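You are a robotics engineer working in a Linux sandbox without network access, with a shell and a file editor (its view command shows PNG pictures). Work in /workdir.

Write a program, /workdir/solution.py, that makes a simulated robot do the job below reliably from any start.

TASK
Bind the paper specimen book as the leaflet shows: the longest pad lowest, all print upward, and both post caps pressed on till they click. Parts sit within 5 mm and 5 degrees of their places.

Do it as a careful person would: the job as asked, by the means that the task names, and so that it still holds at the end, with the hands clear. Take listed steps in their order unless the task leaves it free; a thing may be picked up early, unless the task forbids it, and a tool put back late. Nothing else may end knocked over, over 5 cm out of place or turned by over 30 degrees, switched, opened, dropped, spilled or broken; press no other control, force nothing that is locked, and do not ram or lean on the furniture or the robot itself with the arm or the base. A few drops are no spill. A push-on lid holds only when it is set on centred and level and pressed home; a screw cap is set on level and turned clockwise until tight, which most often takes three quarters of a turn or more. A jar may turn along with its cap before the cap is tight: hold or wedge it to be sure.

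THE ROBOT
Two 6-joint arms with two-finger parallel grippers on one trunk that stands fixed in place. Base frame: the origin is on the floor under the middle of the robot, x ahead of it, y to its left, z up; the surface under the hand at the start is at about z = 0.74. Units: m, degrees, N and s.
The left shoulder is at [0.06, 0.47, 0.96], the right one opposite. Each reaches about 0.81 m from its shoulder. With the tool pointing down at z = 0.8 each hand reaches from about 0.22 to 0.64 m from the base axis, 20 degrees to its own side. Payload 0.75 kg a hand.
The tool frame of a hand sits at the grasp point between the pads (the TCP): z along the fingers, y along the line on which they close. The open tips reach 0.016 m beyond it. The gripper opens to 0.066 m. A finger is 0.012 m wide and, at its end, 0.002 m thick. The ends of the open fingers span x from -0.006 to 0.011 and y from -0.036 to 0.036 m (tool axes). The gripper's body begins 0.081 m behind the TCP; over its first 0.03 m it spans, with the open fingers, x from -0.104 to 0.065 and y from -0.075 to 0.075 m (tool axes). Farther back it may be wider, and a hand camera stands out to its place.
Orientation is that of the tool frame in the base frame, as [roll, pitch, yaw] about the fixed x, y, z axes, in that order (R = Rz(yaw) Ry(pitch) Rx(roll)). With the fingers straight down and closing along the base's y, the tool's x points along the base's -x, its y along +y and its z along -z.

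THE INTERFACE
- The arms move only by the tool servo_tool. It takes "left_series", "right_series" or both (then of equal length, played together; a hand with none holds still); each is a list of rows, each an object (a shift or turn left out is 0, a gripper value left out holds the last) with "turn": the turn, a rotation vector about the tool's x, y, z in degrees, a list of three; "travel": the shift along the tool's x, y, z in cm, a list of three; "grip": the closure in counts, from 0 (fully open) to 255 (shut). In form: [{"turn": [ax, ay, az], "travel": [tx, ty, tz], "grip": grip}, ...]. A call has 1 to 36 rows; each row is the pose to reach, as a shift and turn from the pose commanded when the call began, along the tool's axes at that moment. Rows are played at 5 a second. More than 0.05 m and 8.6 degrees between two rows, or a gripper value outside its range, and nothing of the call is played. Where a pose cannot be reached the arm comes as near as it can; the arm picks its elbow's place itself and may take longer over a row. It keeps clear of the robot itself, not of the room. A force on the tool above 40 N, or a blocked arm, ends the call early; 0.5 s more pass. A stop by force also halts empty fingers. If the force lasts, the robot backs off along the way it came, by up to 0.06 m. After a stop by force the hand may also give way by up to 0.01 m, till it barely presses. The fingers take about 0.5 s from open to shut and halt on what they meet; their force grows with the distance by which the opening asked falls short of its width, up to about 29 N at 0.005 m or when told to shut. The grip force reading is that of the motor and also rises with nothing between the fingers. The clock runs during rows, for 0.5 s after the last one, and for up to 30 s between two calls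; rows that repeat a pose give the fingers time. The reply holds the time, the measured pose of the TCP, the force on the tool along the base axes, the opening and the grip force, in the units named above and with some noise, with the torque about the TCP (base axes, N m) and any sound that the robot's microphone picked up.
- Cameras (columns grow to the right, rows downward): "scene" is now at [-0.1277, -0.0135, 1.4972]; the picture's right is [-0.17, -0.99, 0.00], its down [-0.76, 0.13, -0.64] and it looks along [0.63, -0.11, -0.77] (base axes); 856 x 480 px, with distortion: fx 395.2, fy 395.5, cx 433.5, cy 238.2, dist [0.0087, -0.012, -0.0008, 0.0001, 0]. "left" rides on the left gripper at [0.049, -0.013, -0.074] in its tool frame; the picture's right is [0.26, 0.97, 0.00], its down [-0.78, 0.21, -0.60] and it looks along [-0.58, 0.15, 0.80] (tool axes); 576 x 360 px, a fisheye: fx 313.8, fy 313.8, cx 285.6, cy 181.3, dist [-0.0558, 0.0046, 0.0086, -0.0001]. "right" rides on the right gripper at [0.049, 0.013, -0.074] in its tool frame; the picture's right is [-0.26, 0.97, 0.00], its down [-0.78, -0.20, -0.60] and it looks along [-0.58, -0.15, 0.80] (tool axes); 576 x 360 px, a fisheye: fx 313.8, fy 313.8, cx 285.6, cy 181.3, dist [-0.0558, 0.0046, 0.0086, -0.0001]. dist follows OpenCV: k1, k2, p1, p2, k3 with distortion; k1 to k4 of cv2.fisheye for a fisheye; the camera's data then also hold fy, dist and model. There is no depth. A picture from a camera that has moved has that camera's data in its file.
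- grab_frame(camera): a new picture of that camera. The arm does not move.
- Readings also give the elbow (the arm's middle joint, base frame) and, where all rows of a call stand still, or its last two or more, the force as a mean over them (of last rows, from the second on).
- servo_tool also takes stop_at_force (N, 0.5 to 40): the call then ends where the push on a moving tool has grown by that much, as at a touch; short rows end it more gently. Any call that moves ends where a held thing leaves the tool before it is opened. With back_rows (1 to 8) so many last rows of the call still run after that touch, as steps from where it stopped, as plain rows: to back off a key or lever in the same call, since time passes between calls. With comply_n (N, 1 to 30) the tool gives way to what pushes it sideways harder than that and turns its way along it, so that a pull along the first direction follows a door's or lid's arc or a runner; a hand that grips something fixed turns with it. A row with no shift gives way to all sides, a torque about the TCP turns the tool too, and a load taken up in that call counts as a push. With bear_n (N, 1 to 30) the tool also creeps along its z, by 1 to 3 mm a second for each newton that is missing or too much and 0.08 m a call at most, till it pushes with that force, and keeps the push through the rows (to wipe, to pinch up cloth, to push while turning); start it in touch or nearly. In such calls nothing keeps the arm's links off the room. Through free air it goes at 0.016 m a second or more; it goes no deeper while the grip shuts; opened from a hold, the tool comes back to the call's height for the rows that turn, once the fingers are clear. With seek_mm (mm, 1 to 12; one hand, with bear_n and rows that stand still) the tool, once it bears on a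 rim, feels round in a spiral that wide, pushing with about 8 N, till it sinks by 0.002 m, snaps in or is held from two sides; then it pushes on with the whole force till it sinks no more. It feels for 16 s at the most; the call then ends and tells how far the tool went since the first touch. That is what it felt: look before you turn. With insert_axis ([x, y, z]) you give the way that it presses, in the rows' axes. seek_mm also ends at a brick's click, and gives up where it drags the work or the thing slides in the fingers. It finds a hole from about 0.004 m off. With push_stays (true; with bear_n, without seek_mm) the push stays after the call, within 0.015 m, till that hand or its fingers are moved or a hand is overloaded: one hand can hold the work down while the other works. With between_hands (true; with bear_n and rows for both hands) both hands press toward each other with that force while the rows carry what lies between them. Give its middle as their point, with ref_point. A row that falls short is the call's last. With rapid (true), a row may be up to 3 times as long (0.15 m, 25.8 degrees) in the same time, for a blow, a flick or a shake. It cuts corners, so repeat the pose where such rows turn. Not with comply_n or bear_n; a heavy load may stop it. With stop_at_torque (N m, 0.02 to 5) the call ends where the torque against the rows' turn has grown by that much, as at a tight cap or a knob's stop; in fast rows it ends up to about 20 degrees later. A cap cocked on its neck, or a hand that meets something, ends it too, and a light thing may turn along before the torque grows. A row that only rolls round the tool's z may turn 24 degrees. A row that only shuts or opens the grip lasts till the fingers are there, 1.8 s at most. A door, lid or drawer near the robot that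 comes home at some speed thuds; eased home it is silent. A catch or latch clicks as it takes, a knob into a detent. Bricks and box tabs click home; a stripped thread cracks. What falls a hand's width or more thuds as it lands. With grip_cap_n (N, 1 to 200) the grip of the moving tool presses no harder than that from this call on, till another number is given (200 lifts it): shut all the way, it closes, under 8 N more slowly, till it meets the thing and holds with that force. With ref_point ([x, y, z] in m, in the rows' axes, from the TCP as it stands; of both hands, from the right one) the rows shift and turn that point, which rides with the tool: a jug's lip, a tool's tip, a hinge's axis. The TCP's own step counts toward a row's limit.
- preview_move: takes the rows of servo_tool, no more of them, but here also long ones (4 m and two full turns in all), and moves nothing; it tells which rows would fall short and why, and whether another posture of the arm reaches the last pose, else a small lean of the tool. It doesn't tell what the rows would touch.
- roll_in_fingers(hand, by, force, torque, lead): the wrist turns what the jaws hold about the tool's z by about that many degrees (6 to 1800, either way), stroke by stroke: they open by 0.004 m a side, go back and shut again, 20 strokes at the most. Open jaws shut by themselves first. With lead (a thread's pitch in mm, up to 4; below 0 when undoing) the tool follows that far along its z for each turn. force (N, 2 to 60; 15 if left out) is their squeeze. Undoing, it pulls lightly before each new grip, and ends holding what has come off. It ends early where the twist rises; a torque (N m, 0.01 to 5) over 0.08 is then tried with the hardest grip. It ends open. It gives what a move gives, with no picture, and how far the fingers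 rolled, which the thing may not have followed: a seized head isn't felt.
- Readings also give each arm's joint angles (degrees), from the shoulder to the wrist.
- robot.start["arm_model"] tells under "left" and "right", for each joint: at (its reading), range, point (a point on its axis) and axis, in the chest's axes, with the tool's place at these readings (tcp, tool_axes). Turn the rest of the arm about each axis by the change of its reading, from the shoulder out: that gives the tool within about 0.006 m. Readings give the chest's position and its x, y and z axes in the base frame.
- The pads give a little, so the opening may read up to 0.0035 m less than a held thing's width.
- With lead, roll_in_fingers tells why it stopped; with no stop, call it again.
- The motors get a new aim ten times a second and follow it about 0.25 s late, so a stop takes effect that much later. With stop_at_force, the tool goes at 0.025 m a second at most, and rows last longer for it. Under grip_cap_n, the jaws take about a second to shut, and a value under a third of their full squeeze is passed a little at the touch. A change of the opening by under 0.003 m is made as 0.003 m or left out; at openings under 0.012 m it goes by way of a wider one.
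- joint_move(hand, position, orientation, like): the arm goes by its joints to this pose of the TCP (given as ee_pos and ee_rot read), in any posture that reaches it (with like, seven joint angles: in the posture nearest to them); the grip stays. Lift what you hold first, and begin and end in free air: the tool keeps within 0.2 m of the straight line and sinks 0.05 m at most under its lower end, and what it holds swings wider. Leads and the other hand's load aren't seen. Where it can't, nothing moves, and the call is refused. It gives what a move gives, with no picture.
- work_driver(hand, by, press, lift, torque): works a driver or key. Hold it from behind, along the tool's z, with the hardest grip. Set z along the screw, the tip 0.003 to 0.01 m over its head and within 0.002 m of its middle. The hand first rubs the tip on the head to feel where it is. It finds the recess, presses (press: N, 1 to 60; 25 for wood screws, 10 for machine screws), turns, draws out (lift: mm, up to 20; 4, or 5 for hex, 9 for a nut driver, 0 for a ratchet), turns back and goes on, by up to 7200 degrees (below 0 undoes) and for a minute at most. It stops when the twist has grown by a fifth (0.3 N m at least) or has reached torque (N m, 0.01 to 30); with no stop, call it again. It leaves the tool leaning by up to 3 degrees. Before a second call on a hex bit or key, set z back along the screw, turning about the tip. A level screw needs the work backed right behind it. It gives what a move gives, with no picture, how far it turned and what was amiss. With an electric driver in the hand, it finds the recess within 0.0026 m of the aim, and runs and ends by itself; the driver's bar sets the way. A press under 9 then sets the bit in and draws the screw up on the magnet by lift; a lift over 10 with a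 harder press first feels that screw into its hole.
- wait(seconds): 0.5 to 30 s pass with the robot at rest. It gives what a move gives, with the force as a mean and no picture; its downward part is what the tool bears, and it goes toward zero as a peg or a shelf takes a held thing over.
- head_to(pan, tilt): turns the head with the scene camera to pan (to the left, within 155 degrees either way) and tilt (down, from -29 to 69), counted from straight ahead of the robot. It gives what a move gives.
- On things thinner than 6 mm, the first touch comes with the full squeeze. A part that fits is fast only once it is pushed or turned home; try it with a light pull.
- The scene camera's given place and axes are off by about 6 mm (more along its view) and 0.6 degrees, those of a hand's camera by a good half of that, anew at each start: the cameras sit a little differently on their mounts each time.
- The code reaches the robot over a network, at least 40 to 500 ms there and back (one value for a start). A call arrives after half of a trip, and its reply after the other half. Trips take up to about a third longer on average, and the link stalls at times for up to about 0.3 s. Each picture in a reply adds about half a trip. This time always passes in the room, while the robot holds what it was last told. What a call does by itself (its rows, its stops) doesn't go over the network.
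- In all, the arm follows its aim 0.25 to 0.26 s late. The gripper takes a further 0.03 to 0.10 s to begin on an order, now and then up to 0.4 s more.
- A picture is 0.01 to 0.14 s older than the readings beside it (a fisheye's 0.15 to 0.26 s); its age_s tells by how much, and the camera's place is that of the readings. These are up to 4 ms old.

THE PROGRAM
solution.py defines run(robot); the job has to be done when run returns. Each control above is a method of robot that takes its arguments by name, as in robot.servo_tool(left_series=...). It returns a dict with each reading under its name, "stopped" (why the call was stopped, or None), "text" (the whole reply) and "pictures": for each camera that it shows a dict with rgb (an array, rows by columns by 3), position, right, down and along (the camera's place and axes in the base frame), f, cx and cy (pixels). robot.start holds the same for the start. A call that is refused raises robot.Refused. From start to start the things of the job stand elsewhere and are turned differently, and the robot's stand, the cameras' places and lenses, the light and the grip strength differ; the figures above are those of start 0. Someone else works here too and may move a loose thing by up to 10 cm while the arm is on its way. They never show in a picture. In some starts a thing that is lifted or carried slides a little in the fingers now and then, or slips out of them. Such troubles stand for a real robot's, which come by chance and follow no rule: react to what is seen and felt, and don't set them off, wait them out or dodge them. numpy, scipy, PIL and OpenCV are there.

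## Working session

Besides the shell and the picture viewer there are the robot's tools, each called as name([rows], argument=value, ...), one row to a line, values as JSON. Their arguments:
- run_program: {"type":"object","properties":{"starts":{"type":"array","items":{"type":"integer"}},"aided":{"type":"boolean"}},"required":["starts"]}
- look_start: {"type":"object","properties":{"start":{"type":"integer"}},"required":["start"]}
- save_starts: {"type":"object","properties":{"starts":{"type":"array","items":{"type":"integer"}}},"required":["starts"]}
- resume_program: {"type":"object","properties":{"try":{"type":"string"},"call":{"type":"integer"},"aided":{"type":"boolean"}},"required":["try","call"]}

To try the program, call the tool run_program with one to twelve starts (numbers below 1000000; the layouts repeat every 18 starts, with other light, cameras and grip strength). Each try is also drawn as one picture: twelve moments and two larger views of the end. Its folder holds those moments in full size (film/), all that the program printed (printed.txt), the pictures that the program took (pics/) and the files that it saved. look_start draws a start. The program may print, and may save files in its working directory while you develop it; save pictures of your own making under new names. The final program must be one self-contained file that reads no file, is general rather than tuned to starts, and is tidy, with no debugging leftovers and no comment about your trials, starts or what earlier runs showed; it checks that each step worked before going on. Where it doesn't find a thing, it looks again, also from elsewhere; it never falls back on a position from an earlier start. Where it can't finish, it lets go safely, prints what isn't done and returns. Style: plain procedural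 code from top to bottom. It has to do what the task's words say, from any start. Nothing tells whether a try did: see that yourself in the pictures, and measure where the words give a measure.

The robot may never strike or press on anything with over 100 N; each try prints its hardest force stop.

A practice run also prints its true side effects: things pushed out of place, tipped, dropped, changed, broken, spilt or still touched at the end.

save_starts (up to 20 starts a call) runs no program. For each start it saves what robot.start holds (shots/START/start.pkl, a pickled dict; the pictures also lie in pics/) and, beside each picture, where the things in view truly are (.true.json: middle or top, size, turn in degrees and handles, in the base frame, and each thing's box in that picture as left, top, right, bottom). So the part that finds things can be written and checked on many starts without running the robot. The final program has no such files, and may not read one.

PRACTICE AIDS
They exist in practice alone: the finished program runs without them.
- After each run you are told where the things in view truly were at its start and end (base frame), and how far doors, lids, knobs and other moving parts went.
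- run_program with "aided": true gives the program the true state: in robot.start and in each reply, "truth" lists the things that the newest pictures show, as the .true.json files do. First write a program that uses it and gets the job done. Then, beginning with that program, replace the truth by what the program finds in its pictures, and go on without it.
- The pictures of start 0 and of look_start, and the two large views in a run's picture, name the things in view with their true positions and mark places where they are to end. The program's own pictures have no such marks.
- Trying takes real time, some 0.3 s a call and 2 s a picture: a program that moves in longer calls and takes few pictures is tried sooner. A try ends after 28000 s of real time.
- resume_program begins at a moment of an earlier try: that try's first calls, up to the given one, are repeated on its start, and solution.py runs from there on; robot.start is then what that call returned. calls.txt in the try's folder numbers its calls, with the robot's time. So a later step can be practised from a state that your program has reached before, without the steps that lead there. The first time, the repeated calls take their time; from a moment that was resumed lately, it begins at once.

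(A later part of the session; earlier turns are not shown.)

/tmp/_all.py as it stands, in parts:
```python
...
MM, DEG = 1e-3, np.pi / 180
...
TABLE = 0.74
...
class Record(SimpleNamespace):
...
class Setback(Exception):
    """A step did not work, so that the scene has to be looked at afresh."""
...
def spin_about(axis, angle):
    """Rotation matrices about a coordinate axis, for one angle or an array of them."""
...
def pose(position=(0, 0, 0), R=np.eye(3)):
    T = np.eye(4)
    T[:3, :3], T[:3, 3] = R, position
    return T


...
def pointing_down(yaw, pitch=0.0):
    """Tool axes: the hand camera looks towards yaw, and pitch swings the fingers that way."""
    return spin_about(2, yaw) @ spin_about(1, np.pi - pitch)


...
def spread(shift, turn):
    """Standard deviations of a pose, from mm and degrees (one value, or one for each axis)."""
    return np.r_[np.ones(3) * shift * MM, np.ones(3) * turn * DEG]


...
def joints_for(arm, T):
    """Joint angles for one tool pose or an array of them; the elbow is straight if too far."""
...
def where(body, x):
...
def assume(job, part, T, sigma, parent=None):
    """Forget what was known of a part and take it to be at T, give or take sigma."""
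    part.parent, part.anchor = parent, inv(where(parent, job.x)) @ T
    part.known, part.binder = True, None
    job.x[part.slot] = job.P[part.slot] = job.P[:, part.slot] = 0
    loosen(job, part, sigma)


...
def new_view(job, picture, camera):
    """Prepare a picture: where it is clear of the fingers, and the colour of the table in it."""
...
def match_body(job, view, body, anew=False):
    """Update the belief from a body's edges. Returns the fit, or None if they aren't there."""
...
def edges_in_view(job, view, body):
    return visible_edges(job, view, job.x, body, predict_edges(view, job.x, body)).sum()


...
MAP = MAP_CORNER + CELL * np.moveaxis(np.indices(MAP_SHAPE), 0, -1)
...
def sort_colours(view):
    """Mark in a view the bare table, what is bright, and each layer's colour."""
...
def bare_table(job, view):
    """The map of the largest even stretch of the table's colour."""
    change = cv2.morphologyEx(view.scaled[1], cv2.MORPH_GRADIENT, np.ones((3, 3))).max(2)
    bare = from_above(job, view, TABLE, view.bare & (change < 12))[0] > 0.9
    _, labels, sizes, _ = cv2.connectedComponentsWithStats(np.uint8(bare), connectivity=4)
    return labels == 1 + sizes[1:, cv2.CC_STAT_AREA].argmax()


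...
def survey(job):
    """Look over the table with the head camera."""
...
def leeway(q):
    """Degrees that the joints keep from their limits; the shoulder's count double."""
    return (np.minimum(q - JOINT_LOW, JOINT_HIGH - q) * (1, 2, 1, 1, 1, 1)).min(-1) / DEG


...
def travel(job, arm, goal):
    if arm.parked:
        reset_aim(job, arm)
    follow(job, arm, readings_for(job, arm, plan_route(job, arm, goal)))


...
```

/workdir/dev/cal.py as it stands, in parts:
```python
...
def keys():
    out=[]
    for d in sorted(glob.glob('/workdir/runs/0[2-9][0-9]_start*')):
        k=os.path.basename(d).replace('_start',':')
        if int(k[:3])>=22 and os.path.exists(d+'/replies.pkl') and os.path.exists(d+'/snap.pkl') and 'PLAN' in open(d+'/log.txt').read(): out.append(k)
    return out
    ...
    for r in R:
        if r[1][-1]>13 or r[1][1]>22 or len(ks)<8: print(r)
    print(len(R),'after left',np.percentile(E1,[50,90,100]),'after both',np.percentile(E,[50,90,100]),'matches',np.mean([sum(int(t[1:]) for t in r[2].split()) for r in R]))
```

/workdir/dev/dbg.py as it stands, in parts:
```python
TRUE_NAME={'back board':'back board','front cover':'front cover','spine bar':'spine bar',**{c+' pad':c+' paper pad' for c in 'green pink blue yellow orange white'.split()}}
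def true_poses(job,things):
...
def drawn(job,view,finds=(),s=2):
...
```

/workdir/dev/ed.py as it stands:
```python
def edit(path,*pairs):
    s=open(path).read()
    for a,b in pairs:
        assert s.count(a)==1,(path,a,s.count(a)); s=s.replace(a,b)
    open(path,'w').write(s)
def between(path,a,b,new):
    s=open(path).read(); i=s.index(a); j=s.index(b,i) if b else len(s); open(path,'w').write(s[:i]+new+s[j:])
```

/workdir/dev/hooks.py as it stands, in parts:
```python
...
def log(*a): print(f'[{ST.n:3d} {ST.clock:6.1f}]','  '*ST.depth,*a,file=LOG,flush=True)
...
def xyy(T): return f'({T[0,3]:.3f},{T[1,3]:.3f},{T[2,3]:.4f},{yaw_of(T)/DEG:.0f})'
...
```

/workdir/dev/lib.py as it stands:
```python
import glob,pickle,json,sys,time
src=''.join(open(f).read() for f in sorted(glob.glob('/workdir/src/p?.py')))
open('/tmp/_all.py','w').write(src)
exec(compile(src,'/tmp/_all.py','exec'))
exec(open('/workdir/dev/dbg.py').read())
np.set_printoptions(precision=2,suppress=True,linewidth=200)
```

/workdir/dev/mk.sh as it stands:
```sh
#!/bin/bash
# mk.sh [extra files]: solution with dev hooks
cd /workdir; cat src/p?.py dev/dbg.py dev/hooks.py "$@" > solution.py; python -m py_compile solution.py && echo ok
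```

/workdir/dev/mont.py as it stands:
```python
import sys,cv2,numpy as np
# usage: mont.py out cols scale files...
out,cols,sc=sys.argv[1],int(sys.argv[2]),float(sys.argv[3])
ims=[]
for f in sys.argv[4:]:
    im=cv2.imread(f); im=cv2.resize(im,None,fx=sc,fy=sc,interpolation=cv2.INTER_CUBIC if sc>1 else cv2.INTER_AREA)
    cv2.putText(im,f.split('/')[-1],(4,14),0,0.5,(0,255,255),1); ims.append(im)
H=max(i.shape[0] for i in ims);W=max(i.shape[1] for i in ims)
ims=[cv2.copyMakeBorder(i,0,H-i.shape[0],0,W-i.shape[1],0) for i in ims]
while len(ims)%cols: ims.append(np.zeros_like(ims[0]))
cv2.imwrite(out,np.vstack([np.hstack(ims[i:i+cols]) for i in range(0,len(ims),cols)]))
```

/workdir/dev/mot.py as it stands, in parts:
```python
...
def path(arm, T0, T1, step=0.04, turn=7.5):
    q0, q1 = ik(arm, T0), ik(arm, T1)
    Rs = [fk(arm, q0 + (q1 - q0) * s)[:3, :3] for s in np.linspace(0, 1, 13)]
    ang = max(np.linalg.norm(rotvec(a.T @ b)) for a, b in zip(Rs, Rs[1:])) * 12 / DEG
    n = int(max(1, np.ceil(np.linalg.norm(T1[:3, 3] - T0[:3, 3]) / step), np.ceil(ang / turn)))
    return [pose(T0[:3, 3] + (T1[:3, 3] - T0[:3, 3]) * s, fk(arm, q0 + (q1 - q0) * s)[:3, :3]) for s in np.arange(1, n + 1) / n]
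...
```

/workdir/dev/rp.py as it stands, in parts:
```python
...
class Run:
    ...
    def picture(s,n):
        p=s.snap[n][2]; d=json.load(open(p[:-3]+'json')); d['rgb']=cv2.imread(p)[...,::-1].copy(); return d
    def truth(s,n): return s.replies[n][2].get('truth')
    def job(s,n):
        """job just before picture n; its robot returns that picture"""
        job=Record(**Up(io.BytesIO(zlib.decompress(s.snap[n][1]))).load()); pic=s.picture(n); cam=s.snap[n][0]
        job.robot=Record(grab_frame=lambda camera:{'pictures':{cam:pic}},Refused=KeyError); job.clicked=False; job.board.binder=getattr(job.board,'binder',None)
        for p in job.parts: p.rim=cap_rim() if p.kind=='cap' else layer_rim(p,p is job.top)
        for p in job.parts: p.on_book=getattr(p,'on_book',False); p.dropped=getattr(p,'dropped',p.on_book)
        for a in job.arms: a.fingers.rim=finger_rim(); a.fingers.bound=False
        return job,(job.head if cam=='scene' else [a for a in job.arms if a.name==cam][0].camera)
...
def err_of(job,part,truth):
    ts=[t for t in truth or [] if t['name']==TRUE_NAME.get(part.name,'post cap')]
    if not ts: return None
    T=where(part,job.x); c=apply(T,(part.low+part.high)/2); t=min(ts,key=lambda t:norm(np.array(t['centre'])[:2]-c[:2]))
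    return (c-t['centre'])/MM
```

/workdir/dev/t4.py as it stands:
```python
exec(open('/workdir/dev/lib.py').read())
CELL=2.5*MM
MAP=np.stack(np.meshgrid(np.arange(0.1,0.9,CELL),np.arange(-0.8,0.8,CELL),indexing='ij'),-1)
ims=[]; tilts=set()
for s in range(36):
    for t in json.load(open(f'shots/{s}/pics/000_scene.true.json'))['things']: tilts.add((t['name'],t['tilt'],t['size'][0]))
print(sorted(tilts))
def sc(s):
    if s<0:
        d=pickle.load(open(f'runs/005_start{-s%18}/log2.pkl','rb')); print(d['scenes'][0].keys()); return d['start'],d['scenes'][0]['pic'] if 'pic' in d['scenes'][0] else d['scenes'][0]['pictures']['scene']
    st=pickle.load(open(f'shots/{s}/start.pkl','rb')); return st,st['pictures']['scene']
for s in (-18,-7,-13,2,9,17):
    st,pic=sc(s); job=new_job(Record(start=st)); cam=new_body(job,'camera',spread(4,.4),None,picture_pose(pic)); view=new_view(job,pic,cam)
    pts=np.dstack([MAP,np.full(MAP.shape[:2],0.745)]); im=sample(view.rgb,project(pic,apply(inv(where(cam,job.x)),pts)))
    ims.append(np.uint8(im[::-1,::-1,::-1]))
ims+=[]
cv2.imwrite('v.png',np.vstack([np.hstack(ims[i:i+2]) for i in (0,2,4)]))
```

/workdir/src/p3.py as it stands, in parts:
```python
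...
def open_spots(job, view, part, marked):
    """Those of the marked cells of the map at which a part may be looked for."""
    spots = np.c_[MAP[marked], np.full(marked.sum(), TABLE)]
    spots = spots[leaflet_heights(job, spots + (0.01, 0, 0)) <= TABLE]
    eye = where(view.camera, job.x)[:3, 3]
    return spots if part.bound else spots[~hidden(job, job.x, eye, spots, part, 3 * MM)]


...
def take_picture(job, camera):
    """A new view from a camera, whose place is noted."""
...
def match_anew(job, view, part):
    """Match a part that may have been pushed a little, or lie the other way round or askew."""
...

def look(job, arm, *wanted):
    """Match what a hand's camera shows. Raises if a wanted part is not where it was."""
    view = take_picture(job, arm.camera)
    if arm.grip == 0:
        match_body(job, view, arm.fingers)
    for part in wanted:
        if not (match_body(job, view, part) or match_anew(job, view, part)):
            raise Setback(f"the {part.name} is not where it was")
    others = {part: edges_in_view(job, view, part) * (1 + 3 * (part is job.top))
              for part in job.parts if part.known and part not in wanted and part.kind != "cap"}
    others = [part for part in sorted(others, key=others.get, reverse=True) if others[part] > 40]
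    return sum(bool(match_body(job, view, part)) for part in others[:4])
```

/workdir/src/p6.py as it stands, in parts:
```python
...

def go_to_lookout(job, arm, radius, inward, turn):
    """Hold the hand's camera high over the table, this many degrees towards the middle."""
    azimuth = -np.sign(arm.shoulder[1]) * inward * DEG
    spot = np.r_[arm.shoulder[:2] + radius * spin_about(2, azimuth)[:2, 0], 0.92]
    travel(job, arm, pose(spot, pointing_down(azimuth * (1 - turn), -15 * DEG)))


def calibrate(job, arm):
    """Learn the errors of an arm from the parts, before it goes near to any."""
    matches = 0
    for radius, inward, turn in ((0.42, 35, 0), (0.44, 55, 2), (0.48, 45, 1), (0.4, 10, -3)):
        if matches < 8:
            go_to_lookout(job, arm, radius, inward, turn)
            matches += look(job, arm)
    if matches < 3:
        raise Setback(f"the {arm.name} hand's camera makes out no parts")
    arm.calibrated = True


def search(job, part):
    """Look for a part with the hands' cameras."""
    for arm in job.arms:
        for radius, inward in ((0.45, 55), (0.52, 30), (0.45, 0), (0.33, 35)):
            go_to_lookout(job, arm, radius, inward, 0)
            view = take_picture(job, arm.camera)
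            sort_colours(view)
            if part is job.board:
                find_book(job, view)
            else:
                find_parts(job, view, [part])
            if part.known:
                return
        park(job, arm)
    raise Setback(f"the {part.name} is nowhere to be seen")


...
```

```bash
cd /workdir; export OMP_NUM_THREADS=1 OPENBLAS_NUM_THREADS=1; python - <<'E'
import sys; sys.path.insert(0,'dev')
from ed import edit, between
between('src/p3.py','def look(job, arm, *wanted):',None,'''def best_in_view(job, view, left_out=()):
    """Up to four layers that show well in a view, the clearest first."""
    edges = {part: edges_in_view(job, view, part) * (1 + 3 * (part is job.top))
             for part in job.parts if part.known and part not in left_out and part.kind != "cap"}
    return [part for part in sorted(edges, key=edges.get, reverse=True) if edges[part] > 40][:4]


def look(job, arm, *wanted):
    """Match what a hand's camera shows. Raises if a wanted part is not where it was."""
    view = take_picture(job, arm.camera)
    if arm.grip == 0:
        match_body(job, view, arm.fingers)
    for part in wanted:
        if not (match_body(job, view, part) or match_anew(job, view, part)):
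            raise Setback(f"the {part.name} is not where it was")
    for part in best_in_view(job, view, wanted):
        match_body(job, view, part)


def look_around(job, arm):
    """Count the layers that a hand's camera matches while its own place is still doubtful.

    The first match sways the others, so each is tried as the first, and the best outcome stands.
    """
    view = take_picture(job, arm.camera)
    match_body(job, view, arm.fingers)
    parts, before = best_in_view(job, view), (job.x, job.P)
    outcomes = [(0, 0) + before]
    for first in range(len(parts)):
        job.x, job.P = before
        fits = [match_body(job, view, part) for part in parts[first:] + parts[:first]]
        found = [fit.good.sum() for fit in fits if fit]
        outcomes.append((sum(found), len(found), job.x, job.P))
    _, matches, job.x, job.P = max(outcomes, key=lambda outcome: outcome[0])
    return matches


''')
edit('src/p6.py',("matches += look(job, arm)","matches += look_around(job, arm)"))
E
python dev/cal.py 34:142 26:7 22:41 22:54 23:102 25:116 33:8
```

```text
('34:142', [24, 13, 13], 'l4 l3 l4 r3 r4 r4')
('26:7', [10, 28, 19], 'l4 l4 r3 r4 r4')
('22:41', [40, 25, 16], 'l2 l2 l3 l0 r4 r4 r4')
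('22:54', [26, 33, 13], 'l2 l1 l4 l0 r4 r4')
('23:102', [21, 26, 21], 'l4 l4 r1 r2 r2 r0')
('25:116', [12, 39, 14], 'l1 l1 l2 l0 r4 r4')
('33:8', [38, 7, 10], 'l2 l1 l3 l0 r4 r4')
7 after left [26.  35.4 39. ] after both [14.  19.8 21. ] matches 16.285714285714285
```

```bash
cd /workdir; export OMP_NUM_THREADS=1 OPENBLAS_NUM_THREADS=1; sed -i 's/r\[1\]\[-1\]>13 or r\[1\]\[1\]>22/r[1][-1]>16 or r[1][1]>26/' dev/cal.py; time python dev/cal.py
```

```text
('022:54', [26, 33, 13], 'l2 l1 l4 l0 r4 r4')
('023:102', [21, 26, 21], 'l4 l4 r1 r2 r2 r0')
('023:104', [19, 24, 22], 'l4 l4 l3 r2 r2 r2 r1')
('023:107', [18, 22, 18], 'l4 l4 r2 r4 r4')
('023:110', [20, 22, 17], 'l3 l4 l4 r2 r4 r4')
('024:102', [22, 13, 17], 'l4 l4 r1 r2 r2 r0')
('025:114', [12, 13, 20], 'l4 l4 r2 r3 r2')
('025:116', [12, 39, 14], 'l1 l1 l2 l0 r4 r4')
('026:1', [9, 20, 25], 'l4 l3 l4 r3 r4 r3')
('026:7', [10, 28, 19], 'l4 l4 r3 r4 r4')
('030:23', [12, 30, 23], 'l1 l2 l3 l0 r4 r4')
('034:148', [11, 736, 11], 'l2 l1 l2 l0 r4 r4')
('034:151', [27, 28, 16], 'l4 l3 l3 r3 r3 r4')
78 after left [ 13.5  24.3 736. ] after both [11. 17. 25.] matches 16.923076923076923
real	4m46.303s
user	9m17.446s
sys	0m6.279s
```

```bash
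cd /workdir; export OMP_NUM_THREADS=1 OPENBLAS_NUM_THREADS=1; cat > /tmp/t2.py <<'E'
exec(open('/workdir/dev/rp.py').read())
key='34:148'
r=Run(key); end=[int(l[1:4]) for l in open(r.dir+'/log.txt') if 'PLAN' in l or 'FAR' in l][0]
ns=[n for n in sorted(r.snap) if n<=end]; job,cam=r.job(ns[0]); job.rng=np.random.default_rng(0); truth=r.truth(ns[0])
for n in ns:
    pic=r.picture(n); c=r.snap[n][0]; job.robot=Record(grab_frame=lambda camera:{'pictures':{c:pic}},Refused=KeyError)
    if c=='scene':
        survey(job); print(n,[(p.name[:5],np.round(where(p,job.x)[:2,3],3).tolist(),np.round(err_of(job,p,truth)[:2]).tolist()) for p in job.parts if p.known])
        cv2.imwrite(f'/tmp/s{n}.png',drawn(job,new_view(job,pic,job.head),[],1.5))
    else:
        arm=[a for a in job.arms if a.name==c][0]; arm.opening=0.066; arm.grip=0; look_around(job,arm)
E
python /tmp/t2.py; grep found runs/034_start148/log.txt | sed 's/.*first/first/' | head -20
```

```text
4 [('back ', [0.392, -0.279], [7.0, 1.0]), ('green', [0.234, -0.586], [6.0, 1.0]), ('pink ', [0.426, 0.113], [4.0, 3.0]), ('blue ', [0.661, -0.483], [11.0, 0.0]), ('yello', [0.556, 0.19], [5.0, 4.0]), ('orang', [0.257, -0.005], [3.0, 2.0]), ('white', [0.27, -0.403], [7.0, -1.0]), ('front', [0.311, -0.147], [8.0, 0.0]), ('spine', [0.427, -0.376], [7.0, 2.0]), ('first', [0.286, -0.259], [-0.0, 2.0]), ('secon', [0.464, -0.088], [-1.0, 3.0])]
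15 [('back ', [0.385, -0.277], [1.0, 3.0]), ('green', [0.229, -0.588], [-0.0, 3.0]), ('pink ', [0.418, 0.113], [-3.0, 3.0]), ('blue ', [0.653, -0.479], [3.0, 4.0]), ('yello', [0.257, 0.866], [-282.0, 680.0]), ('orang', [0.237, -0.019], [-17.0, -11.0]), ('white', [0.264, -0.401], [1.0, 1.0]), ('front', [0.305, -0.146], [2.0, 1.0]), ('spine', [0.421, -0.374], [1.0, 4.0]), ('first', [0.28, -0.258], [-6.0, 3.0]), ('secon', [0.456, -0.087], [-9.0, 4.0])]
22 [('back ', [0.381, -0.277], [-4.0, 5.0]), ('green', [0.226, -0.578], [-2.0, 8.0]), ('pink ', [0.42, 0.117], [-1.0, 7.0]), ('blue ', [0.652, -0.474], [2.0, 9.0]), ('yello', [0.55, 0.193], [-2.0, 8.0]), ('orang', [0.245, -0.006], [-10.0, 2.0]), ('white', [0.262, -0.398], [-1.0, 4.0]), ('front', [0.297, -0.145], [-6.0, 2.0]), ('spine', [0.419, -0.372], [-1.0, 6.0]), ('first', [0.279, -0.254], [-7.0, 7.0]), ('secon', [0.457, -0.083], [-8.0, 8.0])]
first[-0.3  2.2  0. ] yaw-83 secon[-1.3  3.2  0. ] yaw13
first[-6.3  3.1  0. ] yaw-83 secon[-8.8  4.   0. ] yaw13
first[-5.3  3.7  0. ] yaw-83 secon[-7.7  4.9  0. ] yaw13
first[-6.3  3.5  0. ] yaw-83 secon[-8.5  4.6  0. ] yaw13
first[-4.9  4.3  0. ] yaw-83 secon[-7.3  5.8  0. ] yaw13
first[-5.2  4.4  0. ] yaw-83 secon[-7.4  5.9  0. ] yaw13
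first[-5.5  4.1  0. ] yaw-83 secon[-7.6  5.4  0. ] yaw13
first[-5.7  4.1  0. ] yaw-83 secon[-7.8  5.4  0. ] yaw13
first[-5.5  4.4  0. ] yaw-83 secon[-7.6  5.7  0. ] yaw13
first[-5.   3.9  0. ] yaw-83 secon[-6.9  4.9  0. ] yaw13
first[-5.3  3.7  0. ] yaw-83 secon[-7.1  4.8  0. ] yaw13
first[-5.3  3.7  0. ] yaw-83 secon[-7.2  4.7  0. ] yaw13
first[-5.   3.4  0. ] yaw-83 secon[-6.7  4.3  0. ] yaw13
first[-5.1  3.5  0. ] yaw-83 secon[-6.7  4.4  0. ] yaw13
first[-5.1  3.4  0. ] yaw-83 secon[-6.7  4.4  0. ] yaw13
first[-5.2  3.5  0. ] yaw-83 secon[-6.7  4.4  0. ] yaw13
first[-5.3  3.6  0. ] yaw-83 secon[-6.8  4.5  0. ] yaw13
[377  781.4]    found back[3.1 5.  0.7] yaw1 secon[-6.7  4.5  0. ] yaw13
[394  812.5]    found back[0.7 3.8 0.7] yaw1 secon[-6.8  4.5  0. ] yaw13
[429  883.9]    found back[4.4 1.7 0. ] yaw0 secon[ 0.5  2.3 -0. ] yaw13
```

```bash
cd /workdir; python - <<'E'
import glob,re,numpy as np
n=0;tot=0
for f in sorted(glob.glob('runs/02[2-5]_*/log.txt')+glob.glob('runs/03[2-9]_*/log.txt')):
    for l in open(f):
        if ' found ' in l:
            tot+=1
            for name,v in re.findall(r'([a-z]+)\[([^\]]*)\]',l):
                v=np.array(v.split(),float)
                if np.hypot(*v[:2])>45: print(f[5:18],l[:5],name,v); n+=1
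            if ':?' in l: print(f[5:18],l[:5],re.findall(r'[a-z]+:\?',l))
print(n,tot)
E
python -c "
import cv2; im=cv2.imread('/tmp/s15.png'); cv2.imwrite('/tmp/m.png',im[100:560,:900])"
```

```text
022_start16/l [  4  ['orang:?']
022_start54/l [  4  ['orang:?']
023_start106/ [  4  ['orang:?']
024_start108/ [  4  ['orang:?']
025_start112/ [  4  ['orang:?']
025_start116/ [  4  ['yello:?', 'orang:?']
025_start116/ [ 15  ['orang:?']
025_start117/ [264  spine [ 48.4  19.3 -55. ]
025_start117/ [288  spine [ 49.1  19.3 -55. ]
025_start117/ [310  spine [ 49.9  20.6 -55. ]
025_start117/ [330  spine [ 50.5  20.4 -55. ]
025_start117/ [331  spine [ 50.5  20.4 -55. ]
025_start117/ [332  spine [ 50.5  20.4 -55. ]
025_start117/ [333  spine [ 50.5  20.4 -55. ]
025_start117/ [334  spine [ 50.5  20.4 -55. ]
025_start117/ [335  spine [ 50.5  20.4 -55. ]
025_start117/ [336  spine [ 50.5  20.4 -55. ]
025_start117/ [337  spine [ 50.5  20.4 -55. ]
025_start117/ [338  spine [ 50.5  20.4 -55. ]
025_start117/ [339  spine [ 50.5  20.4 -55. ]
025_start117/ [340  spine [ 50.5  20.4 -55. ]
025_start117/ [341  spine [ 50.5  20.4 -55. ]
025_start117/ [342  spine [ 50.5  20.4 -55. ]
025_start117/ [343  spine [ 50.5  20.4 -55. ]
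025_start117/ [344  spine [ 50.5  20.4 -55. ]
025_start117/ [345  spine [ 50.5  20.4 -55. ]
025_start117/ [346  spine [ 50.5  20.4 -55. ]
025_start117/ [347  spine [ 50.5  20.4 -55. ]
025_start117/ [348  spine [ 50.5  20.4 -55. ]
025_start117/ [349  spine [ 50.5  20.4 -55. ]
025_start124/ [  4  ['white:?']
025_start124/ [ 11  ['white:?']
025_start124/ [ 20  ['white:?']
025_start124/ [ 41  ['white:?']
025_start124/ [ 61  ['white:?']
025_start124/ [ 93  ['white:?']
025_start124/ [109  ['white:?']
025_start124/ [128  ['white:?']
025_start124/ [153  ['white:?']
025_start124/ [177  ['white:?']
025_start124/ [189  ['white:?']
025_start124/ [209  ['white:?']
025_start124/ [228  ['white:?']
025_start124/ [250  ['white:?']
025_start124/ [251  ['white:?']
025_start124/ [252  ['white:?']
025_start124/ [272  ['white:?']
025_start124/ [291  ['white:?']
025_start124/ [311  ['white:?']
025_start124/ [329  ['white:?']
025_start124/ [330  ['white:?']
025_start124/ [331  ['white:?']
025_start124/ [332  ['white:?']
025_start124/ [333  ['white:?']
025_start124/ [334  ['white:?']
025_start124/ [335  ['white:?']
025_start124/ [336  ['white:?']
025_start124/ [337  ['white:?']
025_start124/ [338  ['white:?']
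025_start124/ [339  ['white:?']
025_start124/ [340  ['white:?']
025_start124/ [341  ['white:?']
025_start124/ [342  ['white:?']
025_start124/ [343  ['white:?']
025_start124/ [344  ['white:?']
025_start130/ [  4  ['orang:?']
025_start130/ [ 32  orang [-39.3 -34.9   0. ]
025_start130/ [ 62  orang [-38.  -34.3   0. ]
025_start132/ [ 94  orang [-39.5  22.2   0. ]
033_start8/lo [  4  ['orang:?']
034_start142/ [ 13  back [44.1 22.   0.1]
034_start142/ [ 13  yello [43.4 40.5 -0.2]
034_start142/ [ 13  orang [30.5 37.6  0. ]
034_start144/ [  4  ['orang:?']
034_start144/ [ 15  ['orang:?']
034_start144/ [220  ['orang:?']
034_start148/ [ 41  yello [-282.   676.4    0. ]
034_start148/ [ 66  yello [-282.6  677.5    0. ]
31 1036
```

View /tmp/m.png

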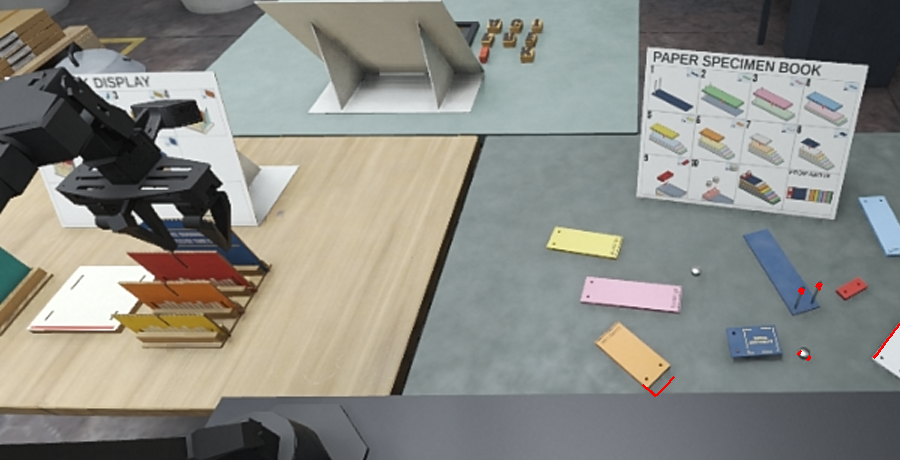

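```bash
cd /workdir; export OMP_NUM_THREADS=1 OPENBLAS_NUM_THREADS=1; cat > /tmp/t3.py <<'E'
exec(open('/workdir/dev/cal.py').read().split("if __name__")[0])
def hull_of(key):
    r=Run(key); ns=[n for n in sorted(r.snap) if r.snap[n][0]=='scene']; out=[]
    for n in (ns[0],ns[min(3,len(ns)-1)]):
        job,cam=r.job(n); view=take_picture(job,job.head); sort_colours(view); tb=bare_table(job,view)
        h=cv2.convexHull(np.float32(MAP[tb]))
        d=[(cv2.pointPolygonTest(h,tuple(map(float,t['centre'][:2])),True),t['name']) for t in r.truth(n)]
        own=[x for x in d if x[1] in TRUE_NAME.values() or 'cap' in x[1]]; other=[x for x in d if 'card' in x[1]]
        out.append((round(min(own)[0],3),min(own)[1],round(max(other)[0],3) if other else None,np.round(MAP[tb].min(0),2).tolist(),np.round(MAP[tb].max(0),2).tolist()))
    return key,out
with mp.Pool(2) as P: R=P.map(hull_of,keys())
R.sort(key=lambda r:min(o[0] for o in r[1]))
for r in R[:10]: print(r)
print(sorted([o[2] for r in R for o in r[1] if o[2] is not None])[-8:])
E
python /tmp/t3.py
```

```text
('023:110', [(0.019, 'post cap', None, [0.36, -0.8], [0.9, 0.53]), (0.027, 'post cap', None, [0.36, -0.78], [0.9, 0.53])])
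('025:116', [(0.02, 'spine bar', -0.405, [0.23, -0.8], [0.9, 0.4]), (0.02, 'spine bar', -0.408, [0.23, -0.8], [0.9, 0.4])])
('027:8', [(0.02, 'spine bar', -0.398, [0.23, -0.76], [0.9, 0.41]), (0.02, 'spine bar', -0.415, [0.23, -0.79], [0.9, 0.39])])
('028:8', [(0.02, 'spine bar', -0.398, [0.23, -0.76], [0.9, 0.41]), (0.02, 'spine bar', -0.415, [0.23, -0.79], [0.9, 0.39])])
('030:26', [(0.02, 'spine bar', -0.407, [0.23, -0.79], [0.9, 0.4]), (0.02, 'spine bar', -0.41, [0.23, -0.8], [0.9, 0.4])])
('033:8', [(0.02, 'spine bar', -0.398, [0.23, -0.76], [0.9, 0.41]), (0.02, 'spine bar', -0.415, [0.23, -0.8], [0.9, 0.39])])
('025:128', [(0.021, 'post cap', None, [0.36, -0.64], [0.9, 0.55]), (0.025, 'post cap', None, [0.36, -0.65], [0.9, 0.54])])
('025:131', [(0.023, 'front cover', -0.404, [0.23, -0.79], [0.9, 0.4]), (0.026, 'front cover', -0.423, [0.23, -0.79], [0.89, 0.38])])
('023:105', [(0.028, 'pink paper pad', None, [0.25, -0.46], [0.9, 0.74]), (0.025, 'pink paper pad', None, [0.26, -0.46], [0.9, 0.75])])
('022:41', [(0.026, 'front cover', -0.41, [0.23, -0.8], [0.9, 0.4]), (0.026, 'front cover', -0.418, [0.23, -0.8], [0.9, 0.39])])
[-0.403, -0.403, -0.4, -0.398, -0.398, -0.398, -0.398, -0.398]
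```

```bash
cd /workdir; export OMP_NUM_THREADS=1 OPENBLAS_NUM_THREADS=1; python - <<'E'
import sys; sys.path.insert(0,'dev')
from ed import edit, between
edit('src/p3.py',('''    """Those of the marked cells of the map at which a part may be looked for."""
    spots = np.c_[MAP[marked], np.full(marked.sum(), TABLE)]
''','''    """The marked cells of the map at which a part may lie: not those on neighbouring tables."""
    table = MAP[job.table]
    marked = marked & ((MAP > table.min(0) - 0.1) & (MAP < table.max(0) + 0.1)).all(2)
    spots = np.c_[MAP[marked], np.full(marked.sum(), TABLE)]
'''))
E
cat > dev/cal2.py <<'E'
exec(open('/workdir/dev/cal.py').read().split("if __name__")[0])
def old_look(job,arm):
    view=take_picture(job,arm.camera); match_body(job,view,arm.fingers)
    return sum(bool(match_body(job,view,p)) for p in best_in_view(job,view))
def heights(key,mode):
    r=Run(key); end=[int(l[1:4]) for l in open(r.dir+'/log.txt') if 'PLAN' in l or 'FAR' in l][0]
    ns=[n for n in sorted(r.snap) if n<=end]; job,cam=r.job(ns[0]); job.rng=np.random.default_rng(1); truth=r.truth(ns[0]); qs=[]; cnt=0; unknown=0
    for n in ns:
        pic=r.picture(n); c=r.snap[n][0]; job.robot=Record(grab_frame=lambda camera:{'pictures':{c:pic}},Refused=KeyError)
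        if c=='scene':
            if mode=='ref' and n>ns[0]: continue
            survey(job); unknown+=sum(not p.known for p in job.parts)
            if mode=='ref':
                for name,T in true_poses(job,truth).items():
                    p=[p for p in job.parts if p.name==name][0]; assume(job,p,T,spread([.5,.5,.2],[.1,.1,.5]))
        else:
            arm=[a for a in job.arms if a.name==c][0]; arm.opening=0.066; arm.grip=0
            cnt+=(old_look if mode=='old' else look_around)(job,arm); qs.append((arm,arm.q))
    z=[]
    for arm,q in qs:
        arm.q=q; x=job.x.copy(); x[arm.slot[9:]]=0; z.append(where(arm.camera,x)[2,3])
    return np.array(z),cnt,unknown
def both(key):
    ref=heights(key,'ref'); o=heights(key,'old'); n=heights(key,'new')
    return key,round(np.abs(o[0]-ref[0]).max()/MM,1),round(np.abs(n[0]-ref[0]).max()/MM,1),ref[1],o[1],n[1],n[2]
ks=[k for k in keys() if k[:3] in ('023','025','034','022','026')]
with mp.Pool(2) as P: R=P.map(both,ks)
A=np.array([r[1:] for r in R])
for r in R:
    if max(r[1:3])>6 or r[6]: print(r)
print(len(R),np.percentile(A[:,:2],[50,90,100],axis=0).T,A[:,2:].mean(0))
E
time python dev/cal2.py
```

```text
('022:43', np.float64(1.7), np.float64(0.5), 22, 20, 22, 1)
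('023:106', np.float64(14.6), np.float64(0.8), 22, 20, 22, 0)
('025:113', np.float64(32.8), np.float64(0.6), 14, 12, 14, 0)
('025:116', np.float64(3.2), np.float64(2.0), 18, 14, 14, 1)
('025:124', np.float64(1.1), np.float64(1.1), 19, 17, 17, 3)
('025:131', np.float64(12.6), np.float64(12.3), 20, 17, 18, 0)
('026:1', np.float64(6.1), np.float64(3.9), 22, 20, 22, 0)
('026:7', np.float64(6.1), np.float64(2.3), 19, 19, 19, 0)
('034:141', np.float64(17.8), np.float64(1.6), 18, 16, 17, 0)
('034:148', np.float64(1.4), np.float64(1.3), 14, 11, 11, 2)
50 [[ 1.95  6.1  32.8 ]
 [ 1.45  3.   12.3 ]] [17.98 17.18 17.64  0.14]
real	8m58.626s
user	15m40.258s
sys	0m10.295s
```

```bash
cd /workdir; export OMP_NUM_THREADS=1 OPENBLAS_NUM_THREADS=1; sed '/^ks=/,$d' dev/cal2.py > /tmp/t4.py; cat >> /tmp/t4.py <<'E'
_mb=match_body; L=[]
ref=heights('25:131','ref'); n=heights('25:131','new'); print(np.round((n[0]-ref[0])/MM,1),np.round(ref[0],3))
E
python /tmp/t4.py; sed -n 1,22p runs/025_start131/log.txt | grep -E "look|cal " | cut -c1-200
```

```text
[12.3  9.3 12.2 11.6  0.  -0.5  0.3] [1.01 0.99 0.99 1.   1.   1.   1.  ]
[  7   17.4]    look finge:9/./././. orang:8/8/0/./. yello:9/9/9/./.
[  9   22.9]    look finge:9/./././. back:././9/./. pink:9/./././.
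[ 11   26.9]    look finge:9/./././. pink:-- yello:9/./9/./. white:9/9/././.
[ 13   31.8]    look finge:9/./././.
[ 13   31.8]    cal [ 1.96 -1.28  1.34 -6.31 -0.99 -0.32  0.37  0.11 -0.04] [0.81 0.84 1.39 0.39 0.89 0.71 0.63 0.7  0.49]
[ 18   42.1]    look finge:9/./././. back:-- blue:9/9/././. white:9/9/9/./. orang:9/9/9/./.
[ 20   47.8]    look finge:9/./././. back:9/8/././8 green:9/9/././. white:9/./9/./. yello:9/./././.
[ 22   52.1]    look finge:9/./././. back:7/./9/./9 white:9/9/9/9/. green:9/9/././. pink:9/9/9/./.
[ 22   52.1]    cal [-1.11 -0.52  0.39  3.27  0.5  -1.75 -0.04  0.02  0.11] [0.38 0.54 0.88 0.23 0.48 0.54 0.6  0.69 0.47]
[ 27   67.2]    look finge:9/./././. *back:9/9/9/9/9 pink:9/./././. spine:9/9/9/./. white:9/./././. yello:./9/././.  err[-5.5 -2.6  0.1] yaw1 ttilt0
```

```bash
cd /workdir; python dev/mont.py /tmp/m.png 2 0.8 runs/025_start131/d00{7,9}.jpg runs/025_start131/d01{1,3}.jpg; grep -E "look|landed|take " runs/025_start131/log.txt | grep -A6 -m1 "take left" | cut -c1-200
```

```text
[ 53  127.0]  take left pink pad ('carry', 0.078, 180, 0)
[ 56  140.8]      look finge:9/./././. *pink:9/9/./9/. orang:6/9/./9/. yello:--  err[-2.   0.   0.1] yaw-0 ttilt0
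[ 58  143.4]      look finge:9/./././. *pink:9/9/./9/. orang:--  err[-1.6  0.3  0.1] yaw-0 ttilt0
[ 60  148.6]      landed [ 0.3 -0.1  0.6] rot [0.3 0.1 0.1] F [7.8, -11.6, -1.6]
[ 67  167.0]      landed [ 0.4 -0.4  0.5] rot [ 0.1 -0.3  0.2] F [12.9, -18.7, 2.3]
[ 71  176.1]  take right pink pad ('bind', 0.012, 0, 0)
[ 74  185.3]      look finge:9/./././. *pink:9/9/6/9/. yello:8/9/././.  err[-1.7 -1.4 -0. ] yaw0 ttilt0
```

View /tmp/m.png

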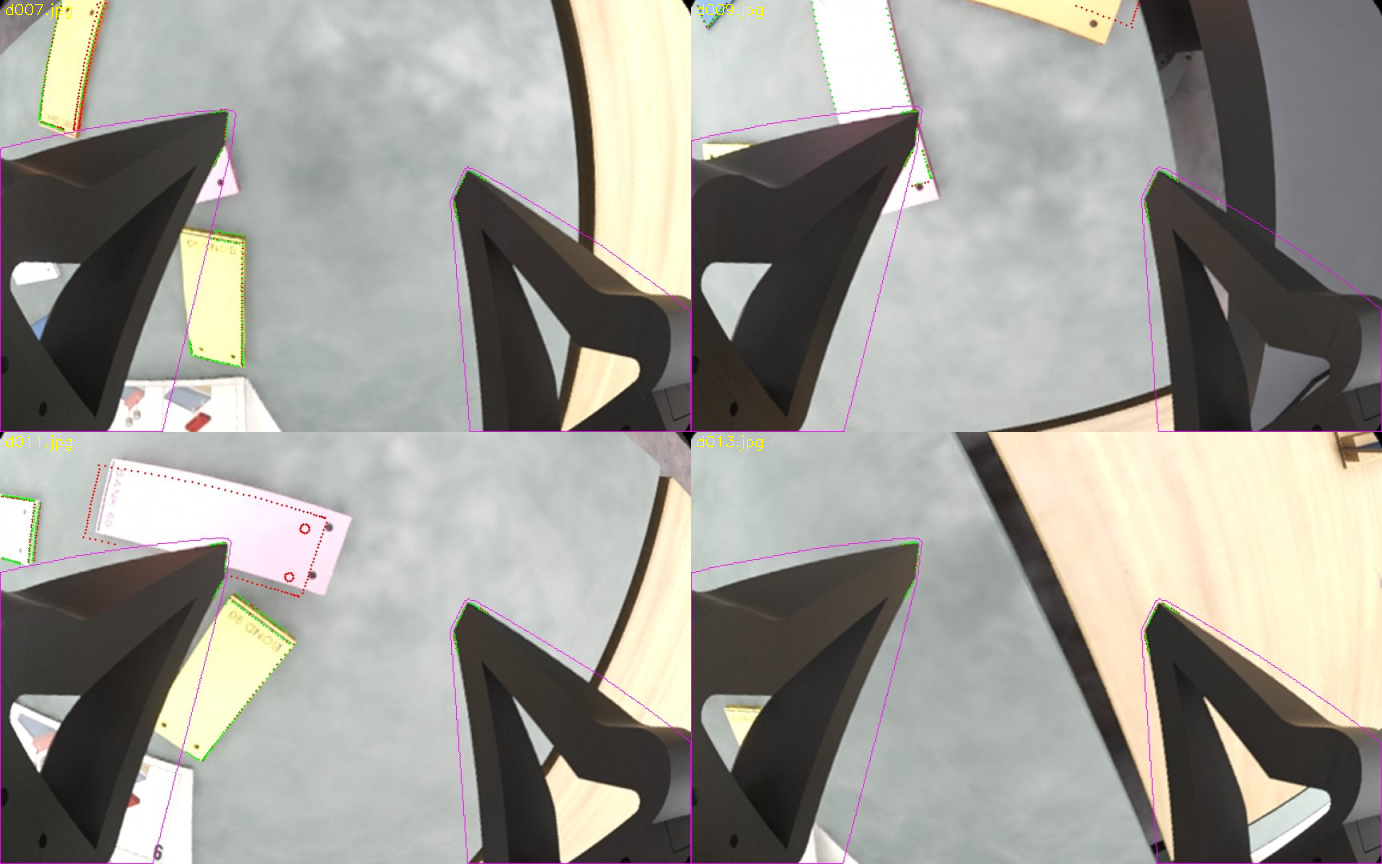

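```bash
cd /workdir; export OMP_NUM_THREADS=1 OPENBLAS_NUM_THREADS=1; python - <<'E'
import sys; sys.path.insert(0,'dev')
from ed import edit, between
between('src/p6.py','def go_to_lookout(','    if matches < 3:','''def lookout(arm, radius, inward, turn=0):
    """A pose high over the table, this many degrees from straight ahead towards the middle."""
    azimuth = -np.sign(arm.shoulder[1]) * inward * DEG
    spot = np.r_[arm.shoulder[:2] + radius * spin_about(2, azimuth)[:2, 0], 0.92]
    return pose(spot, pointing_down(azimuth * (1 - turn), -15 * DEG))


def prospect(job, arm, view, T):
    """How many edge points of the layers a hand's view would show with the tool at T."""
    q, arm.q = arm.q, joints_for(arm, T)
    edges = sum(edges_in_view(job, view, part) for part in best_in_view(job, view))
    arm.q = q
    return edges * (leeway(joints_for(arm, T)) > 10)


def calibrate(job, arm):
    """Learn the errors of an arm from the parts, before it goes near to any."""
    view, matches = take_picture(job, arm.camera), 0
    for turn in (0, 2, 1, 0.5):
        if matches < 8:
            poses = [lookout(arm, radius, inward, turn)
                     for radius in (0.42, 0.48) for inward in (25, 40, 55, 68)]
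            travel(job, arm, max(poses, key=lambda T: prospect(job, arm, view, T)))
            matches += look_around(job, arm)
''')
edit('src/p6.py',("go_to_lookout(job, arm, radius, inward, 0)","travel(job, arm, lookout(arm, radius, inward))"))
E
cat > /tmp/t5.py <<'E'
exec(open('/workdir/dev/rp.py').read())
for key in [f'23:{s}' for s in range(100,112)]+[f'25:{s}' for s in range(112,118)]:
    r=Run(key); ns=sorted(r.snap); job,cam=r.job(ns[0]); survey(job); out=[]; t=time.process_time()
    for arm in job.arms:
        n=[n for n in ns if r.snap[n][0]==arm.name][0]; view=new_view(job,r.picture(n),arm.camera)
        old=[int(prospect(job,arm,view,lookout(arm,*a))) for a in ((0.42,35,0),(0.44,55,2),(0.48,45,1))]; new=[]
        for turn in (0,2,1):
            c=[(int(prospect(job,arm,view,lookout(arm,ra,i,turn))),ra,i) for ra in (.42,.48) for i in (25,40,55,68)]; new.append(max(c))
        out.append((old,new))
    print(key,*out,round(time.process_time()-t,1))
E
python /tmp/t5.py | sed 's/0\.//g'
```

```text
23:100 ([564, 536, 473], [(731, 48, 55), (660, 48, 40), (634, 48, 25)]) ([141, 170, 306], [(490, 48, 55), (174, 42, 55), (526, 48, 55)]) 9
23:101 ([559, 457, 495], [(631, 48, 55), (597, 42, 40), (586, 42, 25)]) ([339, 307, 348], [(424, 48, 55), (326, 48, 40), (419, 48, 55)]) 9
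23:102 ([455, 358, 491], [(614, 42, 55), (553, 42, 25), (644, 48, 25)]) ([126, 158, 188], [(412, 42, 55), (227, 48, 55), (274, 48, 55)]) 9
23:103 ([518, 484, 549], [(640, 48, 55), (589, 42, 40), (588, 42, 40)]) ([252, 238, 387], [(488, 48, 55), (260, 48, 40), (473, 48, 55)]) 9
23:104 ([586, 551, 642], [(656, 42, 40), (580, 42, 40), (670, 42, 40)]) ([135, 298, 199], [(455, 48, 68), (372, 48, 68), (318, 48, 55)]) 9
23:105 ([572, 554, 424], [(709, 42, 55), (613, 48, 40), (619, 48, 40)]) ([183, 299, 249], [(503, 42, 55), (308, 42, 55), (469, 48, 55)]) 9
23:106 ([500, 346, 470], [(468, 42, 55), (388, 48, 55), (555, 48, 40)]) ([353, 304, 478], [(517, 48, 68), (456, 48, 40), (502, 48, 40)]) 9
23:107 ([436, 429, 564], [(570, 48, 40), (471, 48, 55), (540, 48, 40)]) ([267, 277, 516], [(488, 48, 55), (341, 48, 55), (464, 48, 40)]) 9
23:108 ([251, 324, 288], [(473, 48, 68), (324, 48, 55), (520, 48, 55)]) ([593, 578, 463], [(707, 42, 55), (601, 42, 55), (647, 42, 55)]) 9
23:109 ([580, 375, 709], [(589, 48, 55), (587, 48, 40), (679, 48, 40)]) ([305, 310, 558], [(595, 48, 55), (419, 48, 55), (523, 48, 40)]) 9
23:110 ([499, 261, 417], [(445, 48, 25), (318, 48, 55), (514, 48, 40)]) ([362, 308, 362], [(509, 48, 55), (454, 48, 25), (513, 42, 25)]) 9
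23:111 ([478, 569, 409], [(622, 42, 25), (575, 42, 25), (625, 48, 25)]) ([128, 177, 281], [(450, 48, 68), (202, 42, 68), (388, 48, 55)]) 8
25:112 ([174, 0, 269], [(410, 48, 68), (166, 48, 40), (389, 48, 55)]) ([516, 542, 552], [(602, 48, 55), (671, 42, 25), (616, 48, 40)]) 7
25:113 ([242, 125, 285], [(560, 48, 68), (207, 48, 55), (526, 48, 68)]) ([436, 399, 547], [(633, 48, 55), (562, 48, 40), (644, 48, 40)]) 8
25:114 ([470, 587, 597], [(716, 48, 55), (620, 42, 55), (603, 42, 40)]) ([166, 194, 286], [(554, 48, 68), (275, 48, 55), (501, 48, 55)]) 9
25:115 ([499, 465, 618], [(650, 48, 55), (618, 48, 40), (620, 42, 40)]) ([258, 350, 325], [(555, 48, 55), (414, 48, 55), (478, 48, 55)]) 9
25:116 ([305, 212, 320], [(416, 48, 68), (227, 48, 68), (421, 48, 68)]) ([600, 431, 389], [(589, 42, 55), (605, 42, 40), (606, 42, 40)]) 8
25:117 ([627, 477, 569], [(595, 42, 40), (560, 48, 40), (604, 48, 55)]) ([285, 171, 299], [(487, 48, 68), (247, 48, 55), (525, 48, 55)]) 8
```

```bash
cd /workdir; cat >> dev/hooks.py <<'E'
_la=look_around
def look_around(job,arm):
    n=_la(job,arm); cv2.imwrite(f'd{ST.n:03d}.jpg',drawn(job,ST.view,[],1.5),[1,85]); log('look_around',xyy(where(arm,job.x)),n); return n
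E
awk 'length>100' src/p?.py; dev/mk.sh; cp -r src src_r35
```

```text
ok
```

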